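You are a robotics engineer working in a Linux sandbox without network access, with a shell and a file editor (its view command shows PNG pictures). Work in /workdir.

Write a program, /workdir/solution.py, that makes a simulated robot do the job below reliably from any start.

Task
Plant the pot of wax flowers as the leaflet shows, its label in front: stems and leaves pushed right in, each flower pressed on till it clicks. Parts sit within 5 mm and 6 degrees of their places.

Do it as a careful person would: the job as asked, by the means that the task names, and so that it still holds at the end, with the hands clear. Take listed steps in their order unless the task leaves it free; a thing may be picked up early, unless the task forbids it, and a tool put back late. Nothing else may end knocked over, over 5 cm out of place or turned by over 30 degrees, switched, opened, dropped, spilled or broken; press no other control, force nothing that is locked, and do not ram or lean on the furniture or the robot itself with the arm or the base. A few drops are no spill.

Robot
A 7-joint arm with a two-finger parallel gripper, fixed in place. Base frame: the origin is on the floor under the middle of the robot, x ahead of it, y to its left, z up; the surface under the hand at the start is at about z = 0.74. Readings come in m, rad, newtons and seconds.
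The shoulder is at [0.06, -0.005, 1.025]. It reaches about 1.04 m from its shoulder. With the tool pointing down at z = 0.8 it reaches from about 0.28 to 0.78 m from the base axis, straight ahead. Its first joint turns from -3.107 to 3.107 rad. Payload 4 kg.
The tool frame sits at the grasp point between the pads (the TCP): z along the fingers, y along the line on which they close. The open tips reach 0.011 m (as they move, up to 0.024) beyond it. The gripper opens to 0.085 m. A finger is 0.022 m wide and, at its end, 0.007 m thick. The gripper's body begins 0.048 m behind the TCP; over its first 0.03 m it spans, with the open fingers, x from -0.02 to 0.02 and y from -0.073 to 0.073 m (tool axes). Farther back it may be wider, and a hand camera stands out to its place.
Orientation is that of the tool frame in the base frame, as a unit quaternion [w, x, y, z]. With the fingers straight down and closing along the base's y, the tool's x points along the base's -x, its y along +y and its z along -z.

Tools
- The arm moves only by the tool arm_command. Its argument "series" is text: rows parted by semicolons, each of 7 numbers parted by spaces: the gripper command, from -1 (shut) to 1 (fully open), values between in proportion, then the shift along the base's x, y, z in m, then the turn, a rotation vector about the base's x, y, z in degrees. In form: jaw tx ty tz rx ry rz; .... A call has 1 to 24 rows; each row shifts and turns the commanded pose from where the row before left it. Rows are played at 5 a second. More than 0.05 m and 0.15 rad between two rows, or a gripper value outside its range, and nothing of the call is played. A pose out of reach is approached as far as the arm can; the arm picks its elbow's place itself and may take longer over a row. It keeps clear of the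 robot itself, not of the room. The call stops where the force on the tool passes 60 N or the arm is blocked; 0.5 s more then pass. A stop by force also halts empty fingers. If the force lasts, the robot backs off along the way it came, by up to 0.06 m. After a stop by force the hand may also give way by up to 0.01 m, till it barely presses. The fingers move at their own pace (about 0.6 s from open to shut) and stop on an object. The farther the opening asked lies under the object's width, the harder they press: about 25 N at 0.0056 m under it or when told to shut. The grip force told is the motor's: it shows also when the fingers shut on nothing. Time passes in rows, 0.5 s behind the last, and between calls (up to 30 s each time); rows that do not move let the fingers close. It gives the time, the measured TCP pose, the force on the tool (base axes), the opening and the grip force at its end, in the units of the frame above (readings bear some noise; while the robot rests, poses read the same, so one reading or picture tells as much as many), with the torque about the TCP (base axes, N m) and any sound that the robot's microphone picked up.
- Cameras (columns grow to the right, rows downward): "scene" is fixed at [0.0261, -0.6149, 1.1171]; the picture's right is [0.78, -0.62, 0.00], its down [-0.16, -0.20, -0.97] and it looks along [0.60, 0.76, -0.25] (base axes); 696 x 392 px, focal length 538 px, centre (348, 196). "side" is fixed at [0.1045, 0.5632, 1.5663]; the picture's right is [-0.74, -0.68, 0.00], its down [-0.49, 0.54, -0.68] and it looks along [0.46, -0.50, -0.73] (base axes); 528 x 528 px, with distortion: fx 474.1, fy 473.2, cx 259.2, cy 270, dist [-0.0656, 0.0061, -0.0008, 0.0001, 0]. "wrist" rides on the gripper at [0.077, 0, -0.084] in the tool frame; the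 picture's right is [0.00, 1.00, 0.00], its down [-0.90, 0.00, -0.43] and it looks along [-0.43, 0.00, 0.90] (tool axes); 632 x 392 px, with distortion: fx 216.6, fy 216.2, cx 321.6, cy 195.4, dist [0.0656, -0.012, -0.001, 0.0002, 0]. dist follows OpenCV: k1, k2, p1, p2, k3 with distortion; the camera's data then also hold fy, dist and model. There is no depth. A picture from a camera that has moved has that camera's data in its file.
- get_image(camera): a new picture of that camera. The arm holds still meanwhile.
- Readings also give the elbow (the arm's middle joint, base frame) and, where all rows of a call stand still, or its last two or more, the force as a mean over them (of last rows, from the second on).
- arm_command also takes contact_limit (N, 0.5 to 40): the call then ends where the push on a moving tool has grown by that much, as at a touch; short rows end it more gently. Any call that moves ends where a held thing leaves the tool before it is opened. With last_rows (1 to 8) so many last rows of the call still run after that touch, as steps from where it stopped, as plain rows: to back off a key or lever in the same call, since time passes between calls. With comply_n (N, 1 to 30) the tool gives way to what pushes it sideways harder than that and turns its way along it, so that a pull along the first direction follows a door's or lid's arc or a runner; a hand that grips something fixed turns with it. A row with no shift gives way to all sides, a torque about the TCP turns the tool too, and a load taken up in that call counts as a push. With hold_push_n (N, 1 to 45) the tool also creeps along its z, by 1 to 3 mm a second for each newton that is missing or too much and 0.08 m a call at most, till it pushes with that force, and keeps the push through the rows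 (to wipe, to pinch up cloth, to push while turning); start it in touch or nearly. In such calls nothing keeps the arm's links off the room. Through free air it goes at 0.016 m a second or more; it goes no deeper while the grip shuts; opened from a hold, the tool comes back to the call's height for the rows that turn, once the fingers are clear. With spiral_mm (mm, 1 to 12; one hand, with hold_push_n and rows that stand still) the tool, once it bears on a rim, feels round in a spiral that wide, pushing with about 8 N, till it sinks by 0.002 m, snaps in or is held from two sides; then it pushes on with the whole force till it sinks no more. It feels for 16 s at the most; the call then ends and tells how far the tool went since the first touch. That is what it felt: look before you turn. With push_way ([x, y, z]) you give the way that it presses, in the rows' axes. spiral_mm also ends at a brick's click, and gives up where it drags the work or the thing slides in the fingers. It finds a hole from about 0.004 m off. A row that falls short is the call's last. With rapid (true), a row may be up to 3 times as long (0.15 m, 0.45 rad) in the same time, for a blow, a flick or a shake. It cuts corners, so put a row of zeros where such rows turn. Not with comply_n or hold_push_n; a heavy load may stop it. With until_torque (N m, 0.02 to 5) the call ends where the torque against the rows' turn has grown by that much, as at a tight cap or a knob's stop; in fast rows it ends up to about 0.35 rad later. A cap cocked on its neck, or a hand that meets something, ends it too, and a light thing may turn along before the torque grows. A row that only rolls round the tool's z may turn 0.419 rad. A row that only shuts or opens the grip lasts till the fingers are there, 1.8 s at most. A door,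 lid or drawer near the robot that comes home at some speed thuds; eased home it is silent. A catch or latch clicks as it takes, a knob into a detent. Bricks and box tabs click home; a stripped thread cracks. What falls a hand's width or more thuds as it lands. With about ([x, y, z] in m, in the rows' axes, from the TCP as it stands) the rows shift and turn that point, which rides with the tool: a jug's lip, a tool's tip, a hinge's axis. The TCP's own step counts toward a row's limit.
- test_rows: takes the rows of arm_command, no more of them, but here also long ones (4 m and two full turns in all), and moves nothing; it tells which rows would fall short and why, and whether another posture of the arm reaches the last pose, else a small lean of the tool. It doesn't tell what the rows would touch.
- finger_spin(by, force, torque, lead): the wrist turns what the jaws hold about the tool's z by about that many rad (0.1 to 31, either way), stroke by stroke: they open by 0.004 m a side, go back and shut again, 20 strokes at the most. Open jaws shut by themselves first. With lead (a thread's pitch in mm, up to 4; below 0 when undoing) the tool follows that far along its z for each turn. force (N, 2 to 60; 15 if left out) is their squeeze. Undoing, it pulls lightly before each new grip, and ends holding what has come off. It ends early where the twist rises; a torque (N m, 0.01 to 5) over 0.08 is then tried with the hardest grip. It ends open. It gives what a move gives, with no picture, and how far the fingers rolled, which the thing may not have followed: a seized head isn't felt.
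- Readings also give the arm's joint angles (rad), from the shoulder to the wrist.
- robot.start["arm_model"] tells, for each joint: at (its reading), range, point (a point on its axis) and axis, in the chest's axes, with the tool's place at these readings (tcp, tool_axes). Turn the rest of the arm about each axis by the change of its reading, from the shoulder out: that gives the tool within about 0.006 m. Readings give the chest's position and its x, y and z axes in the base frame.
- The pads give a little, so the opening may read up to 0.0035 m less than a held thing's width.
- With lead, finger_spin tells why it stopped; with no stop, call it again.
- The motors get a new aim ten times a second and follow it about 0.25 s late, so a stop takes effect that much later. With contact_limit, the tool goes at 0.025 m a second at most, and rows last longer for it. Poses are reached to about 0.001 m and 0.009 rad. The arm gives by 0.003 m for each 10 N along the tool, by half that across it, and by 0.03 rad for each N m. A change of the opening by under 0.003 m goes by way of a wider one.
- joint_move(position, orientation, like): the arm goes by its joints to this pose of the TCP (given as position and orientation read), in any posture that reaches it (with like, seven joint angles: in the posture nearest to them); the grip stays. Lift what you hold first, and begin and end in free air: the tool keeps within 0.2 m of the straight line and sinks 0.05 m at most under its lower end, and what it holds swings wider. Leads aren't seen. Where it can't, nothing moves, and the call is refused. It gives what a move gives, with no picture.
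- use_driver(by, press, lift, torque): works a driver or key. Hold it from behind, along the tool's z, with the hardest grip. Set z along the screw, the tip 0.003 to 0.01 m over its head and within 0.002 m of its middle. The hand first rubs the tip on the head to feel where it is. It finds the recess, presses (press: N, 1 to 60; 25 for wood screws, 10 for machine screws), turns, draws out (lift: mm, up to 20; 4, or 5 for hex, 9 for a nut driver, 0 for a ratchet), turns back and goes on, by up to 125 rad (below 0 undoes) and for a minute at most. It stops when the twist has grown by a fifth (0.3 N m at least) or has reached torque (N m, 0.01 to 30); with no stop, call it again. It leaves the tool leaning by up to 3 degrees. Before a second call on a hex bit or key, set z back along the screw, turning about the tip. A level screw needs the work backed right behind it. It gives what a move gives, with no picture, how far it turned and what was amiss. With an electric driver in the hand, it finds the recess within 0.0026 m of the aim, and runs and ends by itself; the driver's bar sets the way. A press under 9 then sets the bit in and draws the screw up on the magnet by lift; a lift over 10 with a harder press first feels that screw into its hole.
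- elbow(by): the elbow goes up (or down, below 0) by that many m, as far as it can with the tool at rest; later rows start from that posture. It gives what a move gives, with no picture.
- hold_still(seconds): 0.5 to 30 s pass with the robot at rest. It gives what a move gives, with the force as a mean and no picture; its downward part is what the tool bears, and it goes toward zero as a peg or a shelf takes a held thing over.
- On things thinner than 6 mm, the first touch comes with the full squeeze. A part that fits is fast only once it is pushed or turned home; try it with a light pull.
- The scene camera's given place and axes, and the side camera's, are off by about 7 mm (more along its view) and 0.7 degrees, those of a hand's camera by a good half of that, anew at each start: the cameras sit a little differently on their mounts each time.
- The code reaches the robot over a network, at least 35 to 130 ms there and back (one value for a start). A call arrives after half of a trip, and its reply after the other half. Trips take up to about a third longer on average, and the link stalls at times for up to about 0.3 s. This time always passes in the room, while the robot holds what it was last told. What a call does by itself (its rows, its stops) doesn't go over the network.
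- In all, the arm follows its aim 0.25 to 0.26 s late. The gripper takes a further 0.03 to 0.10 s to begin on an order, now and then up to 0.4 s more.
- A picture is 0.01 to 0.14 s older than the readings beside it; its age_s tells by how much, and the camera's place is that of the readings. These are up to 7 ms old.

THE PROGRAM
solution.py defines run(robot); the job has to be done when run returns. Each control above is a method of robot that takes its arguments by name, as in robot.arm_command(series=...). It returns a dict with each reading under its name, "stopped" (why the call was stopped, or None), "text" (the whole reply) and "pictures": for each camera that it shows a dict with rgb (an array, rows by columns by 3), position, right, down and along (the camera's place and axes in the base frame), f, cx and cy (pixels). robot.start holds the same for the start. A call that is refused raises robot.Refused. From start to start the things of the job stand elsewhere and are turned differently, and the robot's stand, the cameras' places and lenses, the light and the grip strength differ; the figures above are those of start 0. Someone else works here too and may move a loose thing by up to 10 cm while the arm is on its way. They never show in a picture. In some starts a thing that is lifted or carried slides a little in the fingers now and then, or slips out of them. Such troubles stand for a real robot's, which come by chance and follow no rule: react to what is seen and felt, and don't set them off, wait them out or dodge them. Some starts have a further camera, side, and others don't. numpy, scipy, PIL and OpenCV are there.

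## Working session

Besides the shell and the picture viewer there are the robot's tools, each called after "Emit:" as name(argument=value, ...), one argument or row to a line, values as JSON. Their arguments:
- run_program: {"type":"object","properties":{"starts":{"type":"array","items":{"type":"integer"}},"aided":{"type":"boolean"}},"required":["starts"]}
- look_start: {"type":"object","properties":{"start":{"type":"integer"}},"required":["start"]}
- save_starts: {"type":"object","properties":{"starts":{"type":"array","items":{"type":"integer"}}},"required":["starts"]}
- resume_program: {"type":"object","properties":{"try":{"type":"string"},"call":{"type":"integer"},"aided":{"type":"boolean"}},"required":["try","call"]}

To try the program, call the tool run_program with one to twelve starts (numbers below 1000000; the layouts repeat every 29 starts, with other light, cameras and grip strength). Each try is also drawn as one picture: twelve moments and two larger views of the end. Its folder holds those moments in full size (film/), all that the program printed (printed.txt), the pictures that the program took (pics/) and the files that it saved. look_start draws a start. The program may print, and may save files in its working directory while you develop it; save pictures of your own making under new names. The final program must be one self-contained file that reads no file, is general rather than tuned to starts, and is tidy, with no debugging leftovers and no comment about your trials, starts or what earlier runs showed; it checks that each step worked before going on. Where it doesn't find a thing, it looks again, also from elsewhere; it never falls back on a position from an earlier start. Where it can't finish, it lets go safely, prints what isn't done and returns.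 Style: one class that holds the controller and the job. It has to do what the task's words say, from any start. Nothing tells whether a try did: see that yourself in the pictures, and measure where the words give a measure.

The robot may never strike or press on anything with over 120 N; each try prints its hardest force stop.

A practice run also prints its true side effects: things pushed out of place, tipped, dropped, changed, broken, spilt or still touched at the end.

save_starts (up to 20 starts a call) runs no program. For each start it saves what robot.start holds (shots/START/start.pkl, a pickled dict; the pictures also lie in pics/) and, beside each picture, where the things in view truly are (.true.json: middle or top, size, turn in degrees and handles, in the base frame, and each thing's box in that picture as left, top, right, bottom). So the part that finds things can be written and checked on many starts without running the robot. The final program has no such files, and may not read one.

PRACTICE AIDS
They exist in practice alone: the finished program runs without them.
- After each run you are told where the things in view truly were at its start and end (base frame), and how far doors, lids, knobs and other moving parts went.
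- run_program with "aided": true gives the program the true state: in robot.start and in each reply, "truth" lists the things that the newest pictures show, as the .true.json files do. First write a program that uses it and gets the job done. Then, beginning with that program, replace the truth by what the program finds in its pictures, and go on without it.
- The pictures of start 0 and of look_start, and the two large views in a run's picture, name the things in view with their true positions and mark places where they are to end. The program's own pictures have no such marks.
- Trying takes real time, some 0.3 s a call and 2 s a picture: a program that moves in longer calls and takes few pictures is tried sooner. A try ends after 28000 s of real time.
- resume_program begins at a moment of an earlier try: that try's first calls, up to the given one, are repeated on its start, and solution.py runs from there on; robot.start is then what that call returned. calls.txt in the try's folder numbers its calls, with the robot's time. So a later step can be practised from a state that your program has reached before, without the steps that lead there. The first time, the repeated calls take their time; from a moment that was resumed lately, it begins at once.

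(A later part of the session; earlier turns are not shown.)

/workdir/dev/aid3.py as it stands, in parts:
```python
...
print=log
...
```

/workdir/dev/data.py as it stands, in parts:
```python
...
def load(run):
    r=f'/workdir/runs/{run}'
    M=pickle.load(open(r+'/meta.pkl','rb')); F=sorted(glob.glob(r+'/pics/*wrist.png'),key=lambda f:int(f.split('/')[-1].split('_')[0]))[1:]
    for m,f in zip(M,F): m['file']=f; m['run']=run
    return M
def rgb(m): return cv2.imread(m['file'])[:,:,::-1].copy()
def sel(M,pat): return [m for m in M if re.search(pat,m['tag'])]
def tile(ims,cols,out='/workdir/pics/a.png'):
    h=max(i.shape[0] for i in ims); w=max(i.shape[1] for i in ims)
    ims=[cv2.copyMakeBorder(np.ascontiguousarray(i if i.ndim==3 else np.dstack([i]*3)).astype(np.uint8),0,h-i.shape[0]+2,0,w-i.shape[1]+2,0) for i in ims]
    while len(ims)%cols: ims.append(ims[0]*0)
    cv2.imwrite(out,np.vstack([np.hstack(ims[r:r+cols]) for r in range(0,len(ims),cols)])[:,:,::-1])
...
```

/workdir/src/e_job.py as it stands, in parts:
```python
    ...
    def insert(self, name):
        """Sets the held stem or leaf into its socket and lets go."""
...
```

```bash
cd /workdir; cat dev/aid2.py dev/aid3.py dev/data.py
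```

```text
import pickle,builtins,time,traceback,inspect
_log=open('log.txt','w')
def log(*a): builtins.print(*a,file=_log,flush=True)
print=log
np.set_printoptions(precision=4,suppress=True,linewidth=200)
NAMES={'red rose head':'red head','pink peony head':'pink head','orange succulent head':'orange head','blue blossom head':'blue head','white daisy head':'white head','leaf pick':'leaf'}
class Aided(Florist):
    meta=[]
    def snap(s,tag):
        o=s.robot.get_image(camera='wrist'); p=dict(o['pictures']['wrist']); p.pop('rgb')
        p.update(tag=tag,tcp=s.tcp,R=s.axes,width=s.state['width'],truth=o.get('truth'),t=o.get('time_s'),held=s.held and vars(s.held).copy(),pot=s.pot,yaw=s.pot_yaw,planted=list(s.planted))
        s.meta.append(p); pickle.dump(s.meta,open('meta.pkl','wb'))
        if 'heard' in o['text']: log('   pic',[l for l in o['text'].split('\n') if 'heard' in l])
        for t in o['truth']:
            if 'clay' in t['name']:
                c=np.r_[t['centre'][:2],0.8125]
                if s.pot is not None and np.linalg.norm(c-s.pot)>0.004: log('  !! POT MOVED',tag,c-s.pot,t['yaw']-s.pot_yaw/DEG)
                s.pot=c; s.pot_yaw=t['yaw']*DEG
        return o['truth']
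    def part(s,t):
        k=NAMES.get(t['name'],t['name'])
        if k not in LENGTH: return None
        a=turn(level(t['yaw']*DEG)*t['tilt']*DEG)@UP if t['tilt']>5 else UP
        if k!='leaf' and t['tilt']>20 or k=='leaf' and (abs(t['tilt']-90)>3 or t['centre'][2]>0.748): log('  ODD POSE',t); raise RuntimeError('odd pose')
        c=np.array(t['centre'])
        return SimpleNamespace(kind=k,foot=c-a*LENGTH[k]/2,axis=a,steady=True)
    def take(s,r):
        super().take(r); st=s.state['stopped']
        if st and 'as was asked' not in st: log('  !! stop',s.state['time_s'],st[:90])
        if 'heard' in s.state['text']: log('  ',s.state['time_s'],[l for l in s.state['text'].split('\n') if 'heard' in l],s.state['ft_force'])
    def swing(s,g):
        super().swing(g)
        if np.abs(s.joints-g).max()>0.2: log('  !! posture off',g,s.joints)
    def things(s,T,k): return [t for t in T if NAMES.get(t['name'],t['name'])==k]
    def remember_hold(s): s.inhand('gripped')
    def track_hold(s): s.inhand('hold')
    def is_inside(s,name): s.inhand('inside'); return True
    def inhand(s,tag):
        h=s.held; T=s.snap(tag+' '+h.kind); c=s.tcp+s.axes@(h.foot+h.axis*LENGTH[h.kind]/2); L=s.things(T,h.kind)
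        if not L: log('  !! not in view',tag); return
        t=min(L,key=lambda t:np.linalg.norm(t['centre']-c)); d=s.axes.T@(t['centre']-c)*1000; dt=t['tilt']-np.degrees(np.arccos(min(1,(s.axes@h.axis)[2])))
        log('  ','!! SLID' if np.linalg.norm(d)>3 or abs(dt)>3 else '',tag,s.state['time_s'],d.round(1),'dtilt %.1f'%dt,'w',s.state['width'],t if np.linalg.norm(d)>15 else '')
    def track_pot(s):
        if inspect.stack()[1].function=='move_pot': s.snap('potturn')
    def stem_top(s,name):
        st=stem_step(name)[0]; m,a=s.socket(name); P=m-a*0.015; c=min((np.array(t['centre']) for t in s.things(s.meta[-1]['truth'],st)),key=lambda c:np.linalg.norm(np.cross(c-P,a)))
        n=P+unit(c-P)*(LENGTH[st]-0.015); log('  top off',((n-P-a*(LENGTH[st]-0.015))*1000).round(1)); return n
    def track(s,part):
        T=s.snap('track '+part.kind); L=[t for t in s.things(T,part.kind) if np.linalg.norm(t['centre'][:2]-s.pot[:2])>0.06]
        if not L: log('  !! unseen'); s.loose=[o for o in s.loose if o is not part]; raise Setback('unseen')
        n=s.part(min(L,key=lambda t:np.linalg.norm(t['centre']-part.foot-part.axis*LENGTH[part.kind]/2))); d=np.linalg.norm(n.foot-part.foot); da=np.linalg.norm(n.axis-part.axis)
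        if d>0.003: log('  !! MOVED',part.kind,s.state['time_s'],n.foot-part.foot,n.axis,part.axis)
        part.foot,part.axis=n.foot,n.axis
        if d>0.008 or da>0.15: raise Setback('moved')
    def sweep(s):
        pot=[t for t in s.robot.start['truth'] if 'clay' in t['name']][0]['centre']; mid=s.outward(pot)
        T={}; az=mid+np.array([-46,-23,0,23,46])*DEG
        if abs(s.joints[0]-az[0])>abs(s.joints[0]-az[-1]): az=az[::-1]
        s.grip(0.085)
        for a in az:
            s.viewpoint(np.r_[s.shoulder[:2],s.table]+level(a)*0.62,0.42,a+np.pi,98*DEG)
            for t in s.snap('survey'): T[(t['name'],tuple(t['centre']))]=t
        return list(T.values())
    def search(s,kind):
        T=[t for t in s.things(s.sweep(),kind) if not any(np.linalg.norm(t['centre']-s.seat(*st)[0]-s.seat(*st)[1]*LENGTH[kind]/2)<0.008 for st in s.planted if st[0]==kind)]; log('  search',T)
        for t in T:
            c=np.array(t['centre'])
            for h in (180,250,110,40):
                if s.viewpoint(c,0.2,s.outward(c)+h*DEG,(90 if h==180 else 55)*DEG): s.snap('dropped '+kind)
        s.loose+=[s.part(t) for t in T]
        if not T: raise RuntimeError('lost')
    def survey(s):
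        F=[np.empty((0,4))]; C=[]
        for t in s.sweep():
            p=s.part(t)
            if p: s.loose.append(p); C.append(t['centre'][:2])
            elif 'clay' not in t['name']:
                X,Y=np.meshgrid(np.linspace(-1,1,int(t['size'][0]/.012))*(t['size'][0]/2-.005),np.linspace(-1,1,int(t['size'][1]/.012))*(t['size'][1]/2-.005))
                P=np.c_[X.ravel(),Y.ravel(),0*X.ravel()]; H=np.full(len(P),t['size'][2]-.005)
                if 'leaflet' in t['name']: H=(P[:,1]/t['size'][1]+.5)*t['size'][2]
                P=P@turn(UP*t['yaw']*DEG).T+np.r_[t['centre'][:2],0.74]
                for z in (0,.025,.05,.075):
                    k=(H>z)&((z==0)|((abs(X.ravel())>X.max()-.001)|(abs(Y.ravel())>Y.max()-.001))&('leaflet' not in t['name'])); F.append(np.c_[P[k]+np.outer(H[k]-z,UP),np.full(k.sum(),.006)])
        s.furniture=np.vstack(F); log(len(s.loose),'parts',len(s.furniture))
        from scipy.spatial import Delaunay
        G=np.mgrid[-1:1:0.015,-1:1:0.015].reshape(2,-1).T; H=G[Delaunay(C).find_simplex(G)>=0]; G=G[(cKDTree(H).query(G)[0]<0.09)&(np.hypot(*G.T)>0.42)&(G[:,1]>np.min(C,0)[1])]; s.bare=np.c_[G,np.full(len(G),0.74)]
        for h,p in ((250,55),(180,60),(110,55),(40,60)):
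            if s.viewpoint(s.pot,0.18,s.outward(s.pot)+h*DEG,p*DEG): s.snap('cal')
    def measure_pot(s): s.snap('cal'); log('pot',s.pot,'err',wrap(np.arctan2(s.pot[1],s.pot[0])-np.pi/2-s.pot_yaw)/DEG)
    def state_of(s,k,name,tag):
        foot,a=s.seat(k,name); c=foot+a*LENGTH[k]/2; L=s.things(s.snap(tag+' '+k),k)
        if not L: log('  ',tag,'unseen'); return
        t=min(L,key=lambda t:np.linalg.norm(t['centre']-c)); log('  ',tag,(frame(a,level(s.pot_yaw+SOCKETS[name][0]+np.pi/2)).T@(t['centre']-c)*1000).round(1),'tilt',t['tilt'],'yaw %.0f'%(wrap(2*(t['yaw']*DEG-s.pot_yaw))/2/DEG),s.state['time_s'],'w',s.state['width']); return t
    def verify(s,k,name): s.state_of(k,name,'placed')
    def blade_normal(s,name):
        t=s.state_of('leaf',name,'blade'); a=s.socket(name)[1]; return unit(np.cross(a,np.cross(level(t['yaw']*DEG+np.pi/2),a)))
    def debug(s,tag,*a):
        log('  ',tag,*a)
        if tag in('pinched','pushed'): s.state_of('leaf',a[0],tag)
    def pick(s,part,w):
        log(part.kind,'t',s.state['time_s'],'lean %.0f'%(np.arctan2(-w.hold.axis[0],-w.hold.axis[2])/DEG),'at %.3f skew %.0f room %.1f cost %.1f'%(w.hold.at,w.skew/DEG,w.room*1000,w.cost),w.joints.round(2)); super().pick(part,w); s.inhand('lifted')
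    def set_down(s,r): log('  set down',r.foot,r.axis); super().set_down(r)
    def hover(s,name):
        w=super().hover(name); log('  fit',name,'room %.1f cost %.1f'%(w.room*1000,w.cost),w.joints.round(2),'spin %.0f'%(wrap(np.arctan2(w.across[1],w.across[0])-s.pot_yaw)/DEG)); return w
    def press(s,p,R,a,F,**k):
        e0=s.tcp-p+(s.axes-R)@s.held.foot; r=super().press(p,R,a,F,**k); e=s.tcp-p+(s.axes-R)@s.held.foot; f=frame(a,R[:,1]); log('  press',F,(e0@f*1000).round(1),(e@f*1000).round(1),s.state['ft_force'],bool(s.state['stopped'])); return r
    def square(s,name,n): s.state_of('leaf',name,'released'); super().square(name,n)
def run(robot):
    s=Aided(robot)
    try: s.work(); log('done',s.state['time_s'])
    except Exception: log(traceback.format_exc())
    s.snap('end')
import pickle,builtins,time,traceback,inspect
_log=open('log.txt','w')
def log(*a): builtins.print(*a,file=_log,flush=True)
print=log
np.set_printoptions(precision=4,suppress=True,linewidth=200)
NAMES={'red rose head':'red head','pink peony head':'pink head','orange succulent head':'orange head','blue blossom head':'blue head','white daisy head':'white head','leaf pick':'leaf'}
class Aided(Florist):
    meta=[]
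    def snap(s,tag):
        o=s.robot.get_image(camera='wrist'); p=dict(o['pictures']['wrist']); p.pop('rgb')
        p.update(tag=tag,tcp=s.tcp,R=s.axes,width=s.state['width'],truth=o.get('truth'),t=o.get('time_s'),held=s.held and vars(s.held).copy(),pot=s.pot,yaw=s.pot_yaw,planted=list(s.planted))
        s.meta.append(p); pickle.dump(s.meta,open('meta.pkl','wb'))
        if 'heard' in o['text']: log('   pic',[l for l in o['text'].split('\n') if 'heard' in l])
        for t in o['truth']:
            if 'clay' in t['name']:
                c=np.r_[t['centre'][:2],0.8125]
                if s.pot is not None and np.linalg.norm(c-s.pot)>0.004: log('  !! POT MOVED',tag,c-s.pot,t['yaw']-s.pot_yaw/DEG)
                s.pot=c; s.pot_yaw=t['yaw']*DEG
        return o['truth']
    def part(s,t):
        k=NAMES.get(t['name'],t['name'])
        if k not in LENGTH: return None
        a=turn(level(t['yaw']*DEG)*t['tilt']*DEG)@UP if t['tilt']>5 else UP
        if k!='leaf' and t['tilt']>20 or k=='leaf' and (abs(t['tilt']-90)>3 or t['centre'][2]>0.748): log('  ODD POSE',t); raise RuntimeError('odd pose')
        c=np.array(t['centre'])
        return SimpleNamespace(kind=k,foot=c-a*LENGTH[k]/2,axis=a,steady=True)
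    def take(s,r):
        super().take(r); st=s.state['stopped']
        if st and 'as was asked' not in st: log('  !! stop',s.state['time_s'],st[:90])
        if 'heard' in s.state['text']: log('  ',s.state['time_s'],[l for l in s.state['text'].split('\n') if 'heard' in l],s.state['ft_force'])
    def swing(s,g):
        super().swing(g)
        if np.abs(s.joints-g).max()>0.2: log('  !! posture off',g,s.joints)
    def things(s,T,k): return [t for t in T if NAMES.get(t['name'],t['name'])==k]
    def remember_hold(s): s.inhand('gripped')
    def track_hold(s): s.inhand('hold')
    def is_inside(s,name): s.inhand('inside'); return True
    def inhand(s,tag):
        h=s.held; T=s.snap(tag+' '+h.kind); c=s.tcp+s.axes@(h.foot+h.axis*LENGTH[h.kind]/2); L=s.things(T,h.kind)
        if not L: log('  !! not in view',tag); return
        t=min(L,key=lambda t:np.linalg.norm(t['centre']-c)); d=s.axes.T@(t['centre']-c)*1000; dt=t['tilt']-np.degrees(np.arccos(min(1,(s.axes@h.axis)[2])))
        log('  ','!! SLID' if np.linalg.norm(d)>3 or abs(dt)>3 else '',tag,s.state['time_s'],d.round(1),'dtilt %.1f'%dt,'w',s.state['width'],t if np.linalg.norm(d)>15 else '')
    def track_pot(s):
        if inspect.stack()[1].function=='move_pot': s.snap('potturn')
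    def stem_top(s,name):
        st=stem_step(name)[0]; m,a=s.socket(name); P=m-a*0.015; c=min((np.array(t['centre']) for t in s.things(s.meta[-1]['truth'],st)),key=lambda c:np.linalg.norm(np.cross(c-P,a)))
        n=P+unit(c-P)*(LENGTH[st]-0.015); log('  top off',((n-P-a*(LENGTH[st]-0.015))*1000).round(1)); return n
    def track(s,part):
        T=s.snap('track '+part.kind); L=[t for t in s.things(T,part.kind) if np.linalg.norm(t['centre'][:2]-s.pot[:2])>0.06]
        if not L: log('  !! unseen'); s.loose=[o for o in s.loose if o is not part]; raise Setback('unseen')
        n=s.part(min(L,key=lambda t:np.linalg.norm(t['centre']-part.foot-part.axis*LENGTH[part.kind]/2))); d=np.linalg.norm(n.foot-part.foot); da=np.linalg.norm(n.axis-part.axis)
        if d>0.003: log('  !! MOVED',part.kind,s.state['time_s'],n.foot-part.foot,n.axis,part.axis)
        part.foot,part.axis=n.foot,n.axis
        if d>0.008 or da>0.15: raise Setback('moved')
    def sweep(s,tag='survey'):
        pot=[t for t in s.robot.start['truth'] if 'clay' in t['name']][0]['centre']; mid=s.outward(pot)
        T={}; sg=1 if s.joints[0]<mid else -1
        s.grip(0.006)
        for a,r,p in [(a,0.55,104) for a in (-39,-13,13,39)]+[(a,0.66,86) for a in (48,24,0,-24,-48)]:
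            a=mid+sg*a*DEG; ok=s.viewpoint(np.r_[s.shoulder[:2],s.table]+level(a)*r,0.42,a+np.pi,p*DEG)
            if not ok: log('no view',a,r)
            for t in s.snap(tag): T[(t['name'],tuple(t['centre']))]=t
        return list(T.values())
    def search(s,kind):
        T=[t for t in s.things(s.sweep(),kind) if not any(np.linalg.norm(t['centre']-s.seat(*st)[0]-s.seat(*st)[1]*LENGTH[kind]/2)<0.008 for st in s.planted if st[0]==kind)]; log('  search',T)
        for t in T:
            c=np.array(t['centre'])
            for h in (180,250,110,40):
                if s.viewpoint(c,0.2,s.outward(c)+h*DEG,(90 if h==180 else 55)*DEG): s.snap('dropped '+kind)
        s.loose+=[s.part(t) for t in T]
        if not T: raise RuntimeError('lost')
    def survey(s):
        F=[np.empty((0,4))]; C=[]
        for t in s.sweep():
            p=s.part(t)
            if p: s.loose.append(p); C.append(t['centre'][:2])
            elif 'clay' not in t['name']:
                X,Y=np.meshgrid(np.linspace(-1,1,int(t['size'][0]/.012))*(t['size'][0]/2-.005),np.linspace(-1,1,int(t['size'][1]/.012))*(t['size'][1]/2-.005))
                P=np.c_[X.ravel(),Y.ravel(),0*X.ravel()]; H=np.full(len(P),t['size'][2]-.005)
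                if 'leaflet' in t['name']: H=(P[:,1]/t['size'][1]+.5)*t['size'][2]
                P=P@turn(UP*t['yaw']*DEG).T+np.r_[t['centre'][:2],0.74]
                for z in (0,.025,.05,.075):
                    k=(H>z)&((z==0)|((abs(X.ravel())>X.max()-.001)|(abs(Y.ravel())>Y.max()-.001))&('leaflet' not in t['name'])); F.append(np.c_[P[k]+np.outer(H[k]-z,UP),np.full(k.sum(),.006)])
        s.furniture=np.vstack(F); log(len(s.loose),'parts',len(s.furniture))
        from scipy.spatial import Delaunay
        G=np.mgrid[-1:1:0.015,-1:1:0.015].reshape(2,-1).T; H=G[Delaunay(C).find_simplex(G)>=0]; G=G[(cKDTree(H).query(G)[0]<0.09)&(np.hypot(*G.T)>0.42)&(G[:,1]>np.min(C,0)[1])]; s.bare=np.c_[G,np.full(len(G),0.74)]
        for h,p in ((250,55),(180,60),(110,55),(40,60)):
            if s.viewpoint(s.pot,0.18,s.outward(s.pot)+h*DEG,p*DEG): s.snap('cal')
    def measure_pot(s): s.snap('cal'); log('pot',s.pot,'err',wrap(np.arctan2(s.pot[1],s.pot[0])-np.pi/2-s.pot_yaw)/DEG)
    def state_of(s,k,name,tag):
        foot,a=s.seat(k,name); c=foot+a*LENGTH[k]/2; L=s.things(s.snap(tag+' '+k),k)
        if not L: log('  ',tag,'unseen'); return
        t=min(L,key=lambda t:np.linalg.norm(t['centre']-c)); log('  ',tag,(frame(a,level(s.pot_yaw+SOCKETS[name][0]+np.pi/2)).T@(t['centre']-c)*1000).round(1),'tilt',t['tilt'],'yaw %.0f'%(wrap(2*(t['yaw']*DEG-s.pot_yaw))/2/DEG),s.state['time_s'],'w',s.state['width']); return t
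    def verify(s,k,name): s.state_of(k,name,'placed')
    def blade_normal(s,name):
        t=s.state_of('leaf',name,'blade'); a=s.socket(name)[1]; return unit(np.cross(a,np.cross(level(t['yaw']*DEG+np.pi/2),a)))
    def debug(s,tag,*a):
        log('  ',tag,*a)
        if tag in('pinched','pushed'): s.state_of('leaf',a[0],tag)
    def pick(s,part,w):
        log(part.kind,'t',s.state['time_s'],'lean %.0f'%(np.arctan2(-w.hold.axis[0],-w.hold.axis[2])/DEG),'at %.3f skew %.0f room %.1f cost %.1f'%(w.hold.at,w.skew/DEG,w.room*1000,w.cost),w.joints.round(2)); super().pick(part,w); s.inhand('lifted')
    def set_down(s,r): log('  set down',r.foot,r.axis); super().set_down(r)
    def hover(s,name):
        w=super().hover(name); log('  fit',name,'room %.1f cost %.1f'%(w.room*1000,w.cost),w.joints.round(2),'spin %.0f'%(wrap(np.arctan2(w.across[1],w.across[0])-s.pot_yaw)/DEG)); return w
    def press(s,p,R,a,F,**k):
        e0=s.tcp-p+(s.axes-R)@s.held.foot; r=super().press(p,R,a,F,**k); e=s.tcp-p+(s.axes-R)@s.held.foot; f=frame(a,R[:,1]); log('  press',F,(e0@f*1000).round(1),(e@f*1000).round(1),s.state['ft_force'],bool(s.state['stopped'])); return r
    def square(s,name,n): s.state_of('leaf',name,'released'); super().square(name,n)

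def run(robot):
  s=Aided(robot); rng=np.random.default_rng(int(abs(robot.start['position'][0])*1e4))
  try:
    s.survey(); log('surveyed',s.state['time_s'])
    if DROP:
        s.face_label(s.pot); s.carry_out(*STEPS[0]); s.carry_out(*STEPS[3])
        heads=[k for k in LENGTH if 'head' in k]; kinds=['medium stem',rng.choice(['short stem','medium stem']),'leaf']+list(rng.choice(heads,3,replace=False)); gone=[]
        for k in kinds:
          try:
            L=[p for p in s.loose if p.kind==k]; p=L[rng.integers(len(L))]; f0=p.foot.copy(); w=s.plan(p,'back left' if k!='leaf' else 'left') or s.plan_detour(p,'left')[0]
            s.pick(p,w); u=rng.uniform(0.1,1.0); g=s.tcp+(s.pot-s.tcp)*[u,u,0]; g[2]=max(s.tcp[2],0.74+0.2*u+LENGTH[k]*0.7+0.03); s.slide(np.r_[s.tcp[:2],g[2]]); s.slide(g); s.held=None; s.grip(0.07); s.rise(0.04); gone.append(k)
          except Exception as e: log('skip',k,repr(e)); s.held=None; s.grip(0.07); s.rise(0.08)
        T=s.sweep('resurvey')
        for t in T:
            k=NAMES.get(t['name'],t['name']); c=np.array(t['centre'])
            if k in gone and not any(np.linalg.norm(c-p.foot-p.axis*LENGTH[k]/2)<0.004 for p in s.loose) and not any(np.linalg.norm(c-s.seat(*st)[0]-s.seat(*st)[1]*LENGTH[k]/2)<0.008 for st in s.planted):
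                log('DROPPED',t)
                for h,p in ((250,55),(180,80),(110,55),(30,55)):
                    try:
                        if s.viewpoint(c,0.24,s.outward(c)+h*DEG,p*DEG): s.snap('dropped %s %.3f %.3f'%(k,c[0],c[1]))
                    except Setback as e: log(e)
    log('done',s.state['time_s'])
  except Exception: log(traceback.format_exc())
DROP=True
import pickle,glob,cv2,re,numpy as np
def load(run):
    r=f'/workdir/runs/{run}'
    M=pickle.load(open(r+'/meta.pkl','rb')); F=sorted(glob.glob(r+'/pics/*wrist.png'),key=lambda f:int(f.split('/')[-1].split('_')[0]))[1:]
    for m,f in zip(M,F): m['file']=f; m['run']=run
    return M
def rgb(m): return cv2.imread(m['file'])[:,:,::-1].copy()
def sel(M,pat): return [m for m in M if re.search(pat,m['tag'])]
def tile(ims,cols,out='/workdir/pics/a.png'):
    h=max(i.shape[0] for i in ims); w=max(i.shape[1] for i in ims)
    ims=[cv2.copyMakeBorder(np.ascontiguousarray(i if i.ndim==3 else np.dstack([i]*3)).astype(np.uint8),0,h-i.shape[0]+2,0,w-i.shape[1]+2,0) for i in ims]
    while len(ims)%cols: ims.append(ims[0]*0)
    cv2.imwrite(out,np.vstack([np.hstack(ims[r:r+cols]) for r in range(0,len(ims),cols)])[:,:,::-1])
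def crop(im,x,y,w,h,sc):
    return cv2.resize(cv2.getRectSubPix(im,(w,h),(float(x),float(y))),None,fx=sc,fy=sc,interpolation=cv2.INTER_CUBIC)
```

```bash
cd /workdir; ls runs | tail -30; for d in runs/025_*; do echo $d; grep -E "surveyed|DROPPED|done|Error|skip|no view|POT MOVED" $d/log.txt | cut -c1-200; done; cat dev/ba0.py dev/col0.py
```

```text
017_start10
017_start18
017_start2
017_start24
017_start6
018_start0
018_start1
018_start2
019_start10
020_start10
021_start10
022_start10
023_start32
023_start44
023_start51
023_start57
024_start32
024_start44
024_start51
024_start57
025_start60
025_start63
025_start65
025_start66
025_start69
025_start72
025_start75
025_start77
025_start82
025_start84
runs/025_start60
surveyed 52.1
  !! POT MOVED cal [0.009 0.003 0.   ] 3.058440927811688
DROPPED {'name': 'medium stem', 'centre': [0.547, 0.173, 0.745], 'size': [0.013, 0.013, 0.121], 'yaw': 90.0, 'tilt': 88, 'foot_top_z': [0.734, 0.756]}
DROPPED {'name': 'medium stem', 'centre': [0.686, 0.313, 0.745], 'size': [0.013, 0.013, 0.121], 'yaw': -135.0, 'tilt': 88, 'foot_top_z': [0.734, 0.756]}
DROPPED {'name': 'leaf pick', 'centre': [0.661, 0.124, 0.815], 'size': [0.032, 0.01, 0.118], 'yaw': 28.0, 'tilt': 92, 'foot_top_z': [0.807, 0.823]}
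DROPPED {'name': 'orange succulent head', 'centre': [0.636, -0.037, 0.757], 'size': [0.045, 0.044, 0.03], 'yaw': -52.0, 'tilt': 57, 'foot_top_z': [0.725, 0.789]}
DROPPED {'name': 'white daisy head', 'centre': [0.725, 0.077, 0.75], 'size': [0.047, 0.047, 0.02], 'yaw': -29.0, 'tilt': 178, 'foot_top_z': [0.738, 0.761]}
DROPPED {'name': 'red rose head', 'centre': [0.633, 0.102, 0.757], 'size': [0.042, 0.041, 0.039], 'yaw': -117.0, 'tilt': 71, 'foot_top_z': [0.727, 0.786]}
done 460.4
runs/025_start63
surveyed 53.7
  !! POT MOVED cal [0.004 0.    0.   ] 2.032294065091463
DROPPED {'name': 'short stem', 'centre': [0.59, 0.219, 0.783], 'size': [0.013, 0.013, 0.086], 'yaw': -116.0, 'tilt': 0, 'foot_top_z': [0.74, 0.826]}
DROPPED {'name': 'medium stem', 'centre': [0.667, 0.291, 0.745], 'size': [0.013, 0.013, 0.121], 'yaw': -82.0, 'tilt': 88, 'foot_top_z': [0.735, 0.755]}
DROPPED {'name': 'leaf pick', 'centre': [0.531, 0.136, 0.745], 'size': [0.032, 0.01, 0.118], 'yaw': -141.0, 'tilt': 90, 'foot_top_z': [0.74, 0.75]}
DROPPED {'name': 'blue blossom head', 'centre': [0.601, 0.017, 0.752], 'size': [0.044, 0.045, 0.024], 'yaw': 117.0, 'tilt': 0, 'foot_top_z': [0.74, 0.764]}
DROPPED {'name': 'white daisy head', 'centre': [0.565, 0.017, 0.75], 'size': [0.047, 0.047, 0.02], 'yaw': 150.0, 'tilt': 178, 'foot_top_z': [0.738, 0.761]}
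DROPPED {'name': 'red rose head', 'centre': [0.688, -0.003, 0.757], 'size': [0.042, 0.041, 0.039], 'yaw': 88.0, 'tilt': 72, 'foot_top_z': [0.727, 0.787]}
done 458.7
runs/025_start65
surveyed 52.0
  !! POT MOVED cal [ 0.008 -0.002  0.   ] -5.365751919327067
DROPPED {'name': 'short stem', 'centre': [0.536, 0.172, 0.745], 'size': [0.013, 0.013, 0.086], 'yaw': 135.0, 'tilt': 87, 'foot_top_z': [0.736, 0.755]}
DROPPED {'name': 'medium stem', 'centre': [0.375, 0.105, 0.745], 'size': [0.013, 0.013, 0.121], 'yaw': -84.0, 'tilt': 88, 'foot_top_z': [0.735, 0.755]}
DROPPED {'name': 'leaf pick', 'centre': [0.693, 0.337, 0.745], 'size': [0.032, 0.01, 0.118], 'yaw': 5.0, 'tilt': 90, 'foot_top_z': [0.74, 0.75]}
DROPPED {'name': 'blue blossom head', 'centre': [0.582, 0.046, 0.754], 'size': [0.044, 0.045, 0.024], 'yaw': 143.0, 'tilt': 67, 'foot_top_z': [0.721, 0.787]}
DROPPED {'name': 'orange succulent head', 'centre': [0.521, 0.061, 0.753], 'size': [0.045, 0.044, 0.03], 'yaw': 105.0, 'tilt': 157, 'foot_top_z': [0.727, 0.779]}
DROPPED {'name': 'white daisy head', 'centre': [0.656, -0.039, 0.754], 'size': [0.047, 0.047, 0.02], 'yaw': 143.0, 'tilt': 47, 'foot_top_z': [0.725, 0.783]}
done 438.3
runs/025_start66
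surveyed 50.2
  !! POT MOVED cal [ 0.009 -0.001  0.   ] -3.616729569176954
DROPPED {'name': 'short stem', 'centre': [0.533, 0.042, 0.745], 'size': [0.013, 0.013, 0.086], 'yaw': -89.0, 'tilt': 87, 'foot_top_z': [0.735, 0.756]}
DROPPED {'name': 'medium stem', 'centre': [0.565, -0.031, 0.745], 'size': [0.013, 0.013, 0.121], 'yaw': -62.0, 'tilt': 88, 'foot_top_z': [0.734, 0.756]}
DROPPED {'name': 'leaf pick', 'centre': [0.564, -0.091, 0.816], 'size': [0.032, 0.01, 0.118], 'yaw': -41.0, 'tilt': 89, 'foot_top_z': [0.809, 0.823]}
DROPPED {'name': 'pink peony head', 'centre': [0.595, -0.527, 0.758], 'size': [0.046, 0.045, 0.03], 'yaw': 52.0, 'tilt': 56, 'foot_top_z': [0.727, 0.789]}
DROPPED {'name': 'orange succulent head', 'centre': [0.585, -0.168, 0.755], 'size': [0.045, 0.044, 0.03], 'yaw': 34.0, 'tilt': 136, 'foot_top_z': [0.725, 0.786]}
DROPPED {'name': 'red rose head', 'centre': [0.616, -0.132, 0.76], 'size': [0.042, 0.041, 0.039], 'yaw': -168.0, 'tilt': 127, 'foot_top_z': [0.732, 0.788]}
done 429.0
runs/025_start69
surveyed 49.8
skip leaf Setback('moved')
DROPPED {'name': 'medium stem', 'centre': [0.752, 0.116, 0.745], 'size': [0.013, 0.013, 0.121], 'yaw': -133.0, 'tilt': 88, 'foot_top_z': [0.735, 0.755]}
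DROPPED {'name': 'medium stem', 'centre': [0.764, -0.073, 0.745], 'size': [0.013, 0.013, 0.121], 'yaw': 27.0, 'tilt': 88, 'foot_top_z': [0.734, 0.756]}
DROPPED {'name': 'pink peony head', 'centre': [0.615, 0.001, 0.826], 'size': [0.046, 0.045, 0.03], 'yaw': -133.0, 'tilt': 51, 'foot_top_z': [0.793, 0.858]}
DROPPED {'name': 'orange succulent head', 'centre': [0.609, -0.1, 0.753], 'size': [0.045, 0.044, 0.03], 'yaw': 90.0, 'tilt': 157, 'foot_top_z': [0.727, 0.779]}
DROPPED {'name': 'white daisy head', 'centre': [0.677, -0.104, 0.755], 'size': [0.047, 0.047, 0.02], 'yaw': -49.0, 'tilt': 48, 'foot_top_z': [0.725, 0.784]}
done 383.6
runs/025_start72
surveyed 50.7
  !! POT MOVED cal [ 0.005 -0.001  0.   ] -2.706233032518213
DROPPED {'name': 'medium stem', 'centre': [0.651, -0.049, 0.745], 'size': [0.013, 0.013, 0.121], 'yaw': 105.0, 'tilt': 88, 'foot_top_z': [0.735, 0.755]}
DROPPED {'name': 'medium stem', 'centre': [0.61, -0.019, 0.8], 'size': [0.013, 0.013, 0.121], 'yaw': -101.0, 'tilt': 0, 'foot_top_z': [0.74, 0.861]}
DROPPED {'name': 'leaf pick', 'centre': [0.619, -0.12, 0.821], 'size': [0.032, 0.01, 0.118], 'yaw': -141.0, 'tilt': 80, 'foot_top_z': [0.794, 0.847]}
DROPPED {'name': 'pink peony head', 'centre': [0.436, -0.255, 0.758], 'size': [0.046, 0.045, 0.03], 'yaw': -132.0, 'tilt': 58, 'foot_top_z': [0.727, 0.789]}
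DROPPED {'name': 'blue blossom head', 'centre': [0.616, -0.15, 0.824], 'size': [0.044, 0.045, 0.024], 'yaw': -143.0, 'tilt': 48, 'foot_top_z': [0.794, 0.853]}
DROPPED {'name': 'red rose head', 'centre': [0.519, -0.105, 0.759], 'size': [0.042, 0.041, 0.039], 'yaw': -171.0, 'tilt': 0, 'foot_top_z': [0.74, 0.779]}
done 441.9
runs/025_start75
surveyed 54.7
skip blue head Setback('moved')
DROPPED {'name': 'medium stem', 'centre': [0.694, 0.069, 0.745], 'size': [0.013, 0.013, 0.121], 'yaw': -166.0, 'tilt': 88, 'foot_top_z': [0.735, 0.755]}
DROPPED {'name': 'medium stem', 'centre': [0.526, 0.185, 0.745], 'size': [0.013, 0.013, 0.121], 'yaw': 75.0, 'tilt': 88, 'foot_top_z': [0.735, 0.755]}
DROPPED {'name': 'leaf pick', 'centre': [0.696, 0.146, 0.745], 'size': [0.032, 0.01, 0.118], 'yaw': -136.0, 'tilt': 90, 'foot_top_z': [0.74, 0.75]}
DROPPED {'name': 'pink peony head', 'centre': [0.56, 0.065, 0.755], 'size': [0.046, 0.045, 0.03], 'yaw': -69.0, 'tilt': 0, 'foot_top_z': [0.74, 0.77]}
DROPPED {'name': 'red rose head', 'centre': [0.734, 0.001, 0.757], 'size': [0.042, 0.041, 0.039], 'yaw': 168.0, 'tilt': 72, 'foot_top_z': [0.727, 0.787]}
done 424.1
runs/025_start77
surveyed 55.1
  !! POT MOVED cal [ 0.005 -0.002  0.   ] 2.000000000000007
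  !! POT MOVED cal [0.009 0.004 0.   ] 3.528160111366887
skip leaf Setback('the leaf is not in the hand')
DROPPED {'name': 'medium stem', 'centre': [0.559, 0.139, 0.745], 'size': [0.013, 0.013, 0.121], 'yaw': -62.0, 'tilt': 88, 'foot_top_z': [0.736, 0.754]}
DROPPED {'name': 'medium stem', 'centre': [0.519, 0.192, 0.763], 'size': [0.013, 0.013, 0.121], 'yaw': -91.0, 'tilt': 108, 'foot_top_z': [0.736, 0.791]}
DROPPED {'name': 'pink peony head', 'centre': [0.619, -0.278, 0.754], 'size': [0.046, 0.045, 0.03], 'yaw': 74.0, 'tilt': 143, 'foot_top_z': [0.725, 0.784]}
DROPPED {'name': 'blue blossom head', 'centre': [0.49, -0.02, 0.756], 'size': [0.044, 0.045, 0.024], 'yaw': 160.0, 'tilt': 66, 'foot_top_z': [0.728, 0.784]}
DROPPED {'name': 'red rose head', 'centre': [0.622, -0.06, 0.757], 'size': [0.042, 0.041, 0.039], 'yaw': 114.0, 'tilt': 71, 'foot_top_z': [0.727, 0.786]}
done 448.5
runs/025_start82
surveyed 53.4
  !! POT MOVED cal [ 0.006 -0.005  0.   ] -5.0
  !! POT MOVED cal [ 0.    -0.009  0.   ] -365.0133254957076
DROPPED {'name': 'short stem', 'centre': [0.384, -0.478, 0.745], 'size': [0.013, 0.013, 0.086], 'yaw': 43.0, 'tilt': 87, 'foot_top_z': [0.736, 0.754]}
DROPPED {'name': 'medium stem', 'centre': [0.481, -0.476, 0.776], 'size': [0.013, 0.013, 0.121], 'yaw': 153.0, 'tilt': 86, 'foot_top_z': [0.764, 0.787]}
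DROPPED {'name': 'leaf pick', 'centre': [0.365, -0.352, 0.745], 'size': [0.032, 0.01, 0.118], 'yaw': -6.0, 'tilt': 90, 'foot_top_z': [0.74, 0.75]}
DROPPED {'name': 'pink peony head', 'centre': [0.314, -0.554, 0.829], 'size': [0.046, 0.045, 0.03], 'yaw': -8.0, 'tilt': 71, 'foot_top_z': [0.798, 0.86]}
DROPPED {'name': 'blue blossom head', 'centre': [0.241, -0.524, 0.752], 'size': [0.044, 0.045, 0.024], 'yaw': 139.0, 'tilt': 0, 'foot_top_z': [0.74, 0.764]}
DROPPED {'name': 'red rose head', 'centre': [0.222, -0.597, 0.759], 'size': [0.042, 0.041, 0.039], 'yaw': -86.0, 'tilt': 178, 'foot_top_z': [0.739, 0.779]}
done 453.8
runs/025_start84
surveyed 55.0
skip leaf Setback('moved')
DROPPED {'name': 'short stem', 'centre': [0.578, 0.208, 0.777], 'size': [0.013, 0.013, 0.086], 'yaw': -128.0, 'tilt': 87, 'foot_top_z': [0.766, 0.789]}
DROPPED {'name': 'medium stem', 'centre': [0.707, 0.224, 0.762], 'size': [0.013, 0.013, 0.121], 'yaw': -113.0, 'tilt': 103, 'foot_top_z': [0.741, 0.784]}
DROPPED {'name': 'pink peony head', 'centre': [0.704, -0.183, 0.758], 'size': [0.046, 0.045, 0.03], 'yaw': 26.0, 'tilt': 59, 'foot_top_z': [0.723, 0.792]}
DROPPED {'name': 'blue blossom head', 'centre': [0.651, 0.055, 0.824], 'size': [0.044, 0.045, 0.024], 'yaw': -57.0, 'tilt': 56, 'foot_top_z': [0.798, 0.849]}
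DROPPED {'name': 'white daisy head', 'centre': [0.64, -0.054, 0.75], 'size': [0.047, 0.047, 0.02], 'yaw': 171.0, 'tilt': 178, 'foot_top_z': [0.738, 0.761]}
done 405.6
import numpy as np,cv2,pickle,sys
from scipy.optimize import least_squares
from scipy.spatial.transform import Rotation as Rot
from scipy.ndimage import map_coordinates
np.set_printoptions(precision=4,suppress=True,linewidth=150)
V=[pickle.load(open(f'runs/006_start0/pot{i}.pkl','rb')) for i in range(8)]+[pickle.load(open(f'runs/005_start0/pot{i}.pkl','rb')) for i in (0,1,6,7,8)]
for v in V:
    Rc=np.array([v['right'],v['down'],v['along']]).T; u,_,w=np.linalg.svd(Rc); v['Rc']=u@w
    im=v['rgb'].astype(np.float32); v['y']=np.log(8+im[...,0]+im[...,1]); v['o']=im[...,0]-im[...,2]; v['o2']=im[...,0]-0.5*(im[...,1]+im[...,2])
def proj(v,P,c,d=np.zeros(3)):
    Rc=v['Rc']@Rot.from_rotvec(c[3:6]).as_matrix(); t=v['position']+v['Rc']@c[:3]+d
    X=(P-t)@Rc; x=X[:,0]/X[:,2]; y=X[:,1]/X[:,2]; k1,k2,p1,p2,k3=v['dist']; r=x*x+y*y; g=1+k1*r+k2*r*r
    xd=x*g+2*p1*x*y+p2*(r+2*x*x); yd=y*g+p1*(r+2*y*y)+2*p2*x*y
    return np.c_[v['f']*(1+c[6])*xd+v['cx'],v['fy']*(1+c[6])*yd+v['cy']]
def circle(c,n,r,N):
    n=n/np.linalg.norm(n); a=np.cross(n,[0.3,1,0.01]); a/=np.linalg.norm(a); b=np.cross(n,a); t=np.arange(N)*2*np.pi/N
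    return c+r*(np.cos(t)[:,None]*a+np.sin(t)[:,None]*b)
# pot frame: x to the right seen from the front, y to the back
S0=np.array([[0,0,0,0,0],[-.019,.019,0,-.15,.15],[.019,.019,0,.15,.15],[-.021,-.021,0,-.25,-.25],[.021,-.021,0,.25,-.25],[-.042,0,0,-.5,0],[.042,0,0,.5,0]],float)
x0=np.r_[np.zeros(7),0.576,0.153,0.815,0.0535,0.06,0.0063,S0.ravel(),np.zeros(3*len(V))]
Rp=Rot.from_euler('z',-96,degrees=True).as_matrix()
def model(x):
    c=x[7:10]; S=x[13:48].reshape(7,5)
    L=[(circle(c,np.array([0,0,1.]),x[10],72),'o2',1,c),(circle(c,np.array([0,0,1.]),x[11],72),'o2',-1,c)]
    for s in S:
        m=c+Rp@s[:3]; L.append((circle(m,Rp@[s[3],s[4],1],x[12],24),'y',-1,m))
    return L
x=x0.copy()
for it,rng in enumerate([6,5,4,3,2,2,1.5,1.5]):
    obs=[]
    for vi,v in enumerate(V):
        d=x[48+3*vi:51+3*vi]
        for li,(P,ch,sg,m) in enumerate(model(x)):
            u=proj(v,P,x,d); t=np.roll(u,-1,0)-np.roll(u,1,0); n=np.c_[t[:,1],-t[:,0]]; n/=np.linalg.norm(n,axis=1)[:,None]
            n*=np.sign(((u-u.mean(0))*n).sum(1))[:,None]
            if li>=2 and it<2: continue
            o=np.arange(-rng,rng+.01,.25); Q=u[:,None]+o[None,:,None]*n[:,None]
            f=lambda Q:map_coordinates(v[ch],[Q[...,1],Q[...,0]],order=1,mode='nearest')
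            g=sg*(f(Q+.6*n[:,None])-f(Q-.6*n[:,None])); k=g.argmax(1); ok=(k>0)&(k<len(o)-1)&(g.max(1)>(0.12 if ch=='y' else 8))
            w=(P-m); cam=v['position']-P
            if li==1: ok&=(w*cam).sum(1)<0.1*0.06*0.15   # far side only
            if li==0: ok&=(w*cam).sum(1)>-0.1*0.06*0.15
            ok&=~((u[:,1]>230)&(abs(u[:,0]-320)>72))
            obs.append((vi,li,ok,Q[np.arange(len(u)),k][ok],n[ok]))
    def res(x):
        L=model(x); r=[]
        for vi,li,ok,q,n in obs: r.append(((proj(V[vi],L[li][0][ok],x,x[48+3*vi:51+3*vi])-q)*n).sum(1))
        return np.concatenate(r+[x[:3]/.004,x[3:6]/.007,[x[6]/.01],x[48:]/.0003,(x[13:48]-x0[13:48])/np.tile([.01,.01,.01,.5,.5],7),(x[9:13]-x0[9:13])/.005])
    s=least_squares(res,x,loss='soft_l1',f_scale=.4,x_scale='jac',max_nfev=6); x=s.x
    print(it,np.median(abs(s.fun)),x[:13])
S=x[13:48].reshape(7,5); print(np.c_[S[:,:3]*1000,np.hypot(S[:,0],S[:,1])*1000,np.degrees(np.arctan2(S[:,1],S[:,0])),np.degrees(np.arctan(np.hypot(S[:,3],S[:,4]))),np.degrees(np.arctan2(S[:,4],S[:,3]))].round(1)); print((x[48:].reshape(-1,3)*1000).round(1).T)
ims=[]
for vi in (0,2,3,5):
    v=V[vi]; im=cv2.resize(v['rgb'][80:310,200:440,::-1],None,fx=4,fy=4,interpolation=cv2.INTER_CUBIC)
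    for P,*_ in model(x):
        for u in proj(v,P,x,x[48+3*vi:51+3*vi]): cv2.circle(im,tuple(np.round((u-[200,80]+.5)*4-.5).astype(int)),1,(255,255,0),-1)
    ims.append(im)
cv2.imwrite('pics/a.png',np.hstack(ims[1:3]))
import sys,json; sys.path.insert(0,'/workdir/dev'); from data import *
np.set_printoptions(precision=2,suppress=True,linewidth=200)
def proj(m,P):
    R=np.array([m['right'],m['down'],m['along']]); X=(np.atleast_2d(P)-m['position'])@R.T; x=X[:,:2]/X[:,2:]; r=(x**2).sum(1,keepdims=True); k=m['dist']
    return x*(1+k[0]*r+k[1]*r*r)*[m['f'],m['fy']]+[m['cx'],m['cy']]
RUNS=['016_start0','017_start1/','017_start2/','017_start6','017_start10','017_start18','017_start24','024_start32','024_start44','024_start51','024_start57']
S={}
for r in RUNS:
    M=load(r.rstrip('/')); V=sel(M,'survey')[:5]; im=rgb(V[2]).astype(float)
    c=im[130:330,200:430].reshape(-1,3); c=c[c.min(1)>0.6*np.percentile(c.min(1),80)]; W=np.median(c,0); out={}
    for m in V+sel(M,'pick_far|track'):
        im=rgb(m).astype(float)/W
        for t in m['truth']:
            n=t['name'].split()[0]; c=np.array(t['centre'])
            if 'pot' in m and m['pot'] is not None and 'head' in t['name'] and c[2]>0.8: continue
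            if 'head' in t['name']: P=c+np.c_[np.random.uniform(-.011,.011,(30,2)),np.full(30,t['size'][2]*.15)]
            elif 'clay' in t['name']: a=np.arange(30)*.21; P=np.r_[c[:2],.8125]+.057*np.c_[np.cos(a),np.sin(a),0*a]
            elif n=='stem': P=c+np.c_[np.random.uniform(-.03,.03,(30,2)),np.full(30,.016)]
            elif n in('long','medium','short'): P=c+np.outer(np.linspace(.01,t['size'][2]/2-.008,30),[0,0,1]); n='rod'
            elif n=='leaf' and t['tilt']==90:
                a=np.radians(t['yaw']+90); a=-np.array([np.cos(a),np.sin(a),0]); P=c+np.outer(np.linspace(.02,.05,30),a)
            else: continue
            p=np.nan_to_num(proj(m,P).clip(-9,999)).round().astype(int)
            if p.min()<5 or p[:,0].max()>625 or p[:,1].max()>(225 if m['tag']=='survey' else 180): continue
            out.setdefault(n,[]).append(im[p[:,1],p[:,0]])
    s=r+' W'+str(W.astype(int))
    for n in ('red','pink','orange','blue','white','clay','stem','rod','leaf'):
        if n not in out: continue
        x=np.vstack(out[n])+0.03; f=np.c_[np.log(x[:,0]/x[:,1]),np.log(x[:,2]/x[:,1]),x.max(1)]; S.setdefault(n,[]).append(np.percentile(f,[15,50,85],axis=0).T.ravel())
    print(s,end='; ')
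print()
for n,v in S.items():
    v=np.array(v); print(n.ljust(7),'med',np.median(v,0),'range of medians',v[:,1::3].min(0),v[:,1::3].max(0))
```

```bash
cd /workdir; cat > /tmp/v.py <<'E'
import sys; sys.path.insert(0,'dev')
from data import *
M=load('025_start60'); S=sel(M,'^survey')
print(S[0].keys()); print({k:v for k,v in S[0].items() if k!='truth'})
for t in S[2]['truth']: print(t)
tile([rgb(m) for m in S],3)
E
python3 /tmp/v.py
```

```text
dict_keys(['position', 'right', 'down', 'along', 'f', 'cx', 'cy', 'fy', 'dist', 'model', 'age_s', 'tag', 'tcp', 'R', 'width', 'truth', 't', 'held', 'pot', 'yaw', 'planted', 'file', 'run'])
{'position': array([ 0.4666, -0.188 ,  1.1474]), 'right': array([-4.228e-01, -9.063e-01,  5.000e-04]), 'down': array([-0.879 ,  0.4099, -0.2436]), 'along': array([ 0.2206, -0.1034, -0.9699]), 'f': 216.6, 'cx': 321.6, 'cy': 195.4, 'fy': 216.2, 'dist': array([ 0.0656, -0.012 , -0.001 ,  0.0002,  0.    ]), 'model': 'radial', 'age_s': 0.016, 'tag': 'survey', 'tcp': array([ 0.4615, -0.1861,  1.0337]), 'R': array([[ 0.69913438, -0.42355777,  0.57602946],
       [-0.32593176, -0.90586805, -0.27050241],
       [ 0.63638008,  0.00137124, -0.77137443]]), 'width': 0.0055, 't': None, 'held': None, 'pot': None, 'yaw': 0.0, 'planted': [], 'file': '/workdir/runs/025_start60/pics/007_wrist.png', 'run': '025_start60'}
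{'name': 'clay flower pot', 'centre': [0.671, 0.154, 0.777], 'size': [0.12, 0.117, 0.075], 'yaw': 6.0, 'tilt': 0, 'foot_top_z': [0.74, 0.815]}
{'name': 'short stem', 'centre': [0.513, 0.374, 0.789], 'size': [0.013, 0.013, 0.086], 'yaw': -82.0, 'tilt': 0, 'foot_top_z': [0.746, 0.832]}
{'name': 'short stem', 'centre': [0.52, 0.324, 0.789], 'size': [0.013, 0.013, 0.086], 'yaw': -82.0, 'tilt': 0, 'foot_top_z': [0.746, 0.832]}
{'name': 'medium stem', 'centre': [0.565, 0.407, 0.806], 'size': [0.013, 0.013, 0.121], 'yaw': -82.0, 'tilt': 0, 'foot_top_z': [0.746, 0.867]}
{'name': 'medium stem', 'centre': [0.572, 0.357, 0.806], 'size': [0.013, 0.013, 0.121], 'yaw': -82.0, 'tilt': 0, 'foot_top_z': [0.746, 0.867]}
{'name': 'long stem', 'centre': [0.559, 0.457, 0.824], 'size': [0.013, 0.013, 0.156], 'yaw': -82.0, 'tilt': 1, 'foot_top_z': [0.746, 0.902]}
{'name': 'leaf pick', 'centre': [0.696, 0.353, 0.745], 'size': [0.032, 0.01, 0.118], 'yaw': 68.0, 'tilt': 90, 'foot_top_z': [0.74, 0.75]}
{'name': 'leaf pick', 'centre': [0.494, 0.012, 0.745], 'size': [0.032, 0.01, 0.118], 'yaw': -146.0, 'tilt': 90, 'foot_top_z': [0.74, 0.75]}
{'name': 'pink peony head', 'centre': [0.595, -0.004, 0.755], 'size': [0.046, 0.045, 0.03], 'yaw': 98.0, 'tilt': 0, 'foot_top_z': [0.74, 0.77]}
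{'name': 'blue blossom head', 'centre': [0.702, -0.272, 0.752], 'size': [0.044, 0.045, 0.024], 'yaw': 38.0, 'tilt': 0, 'foot_top_z': [0.74, 0.764]}
{'name': 'orange succulent head', 'centre': [0.591, -0.178, 0.755], 'size': [0.045, 0.044, 0.03], 'yaw': 28.0, 'tilt': 0, 'foot_top_z': [0.74, 0.77]}
{'name': 'white daisy head', 'centre': [0.682, 0.032, 0.75], 'size': [0.047, 0.047, 0.02], 'yaw': 106.0, 'tilt': 0, 'foot_top_z': [0.74, 0.76]}
{'name': 'red rose head', 'centre': [0.597, -0.083, 0.759], 'size': [0.042, 0.041, 0.039], 'yaw': 139.0, 'tilt': 0, 'foot_top_z': [0.74, 0.779]}
{'name': 'stem holder', 'centre': [0.541, 0.378, 0.756], 'size': [0.2, 0.105, 0.032], 'yaw': -82.0, 'tilt': 0, 'foot_top_z': [0.74, 0.772]}
```

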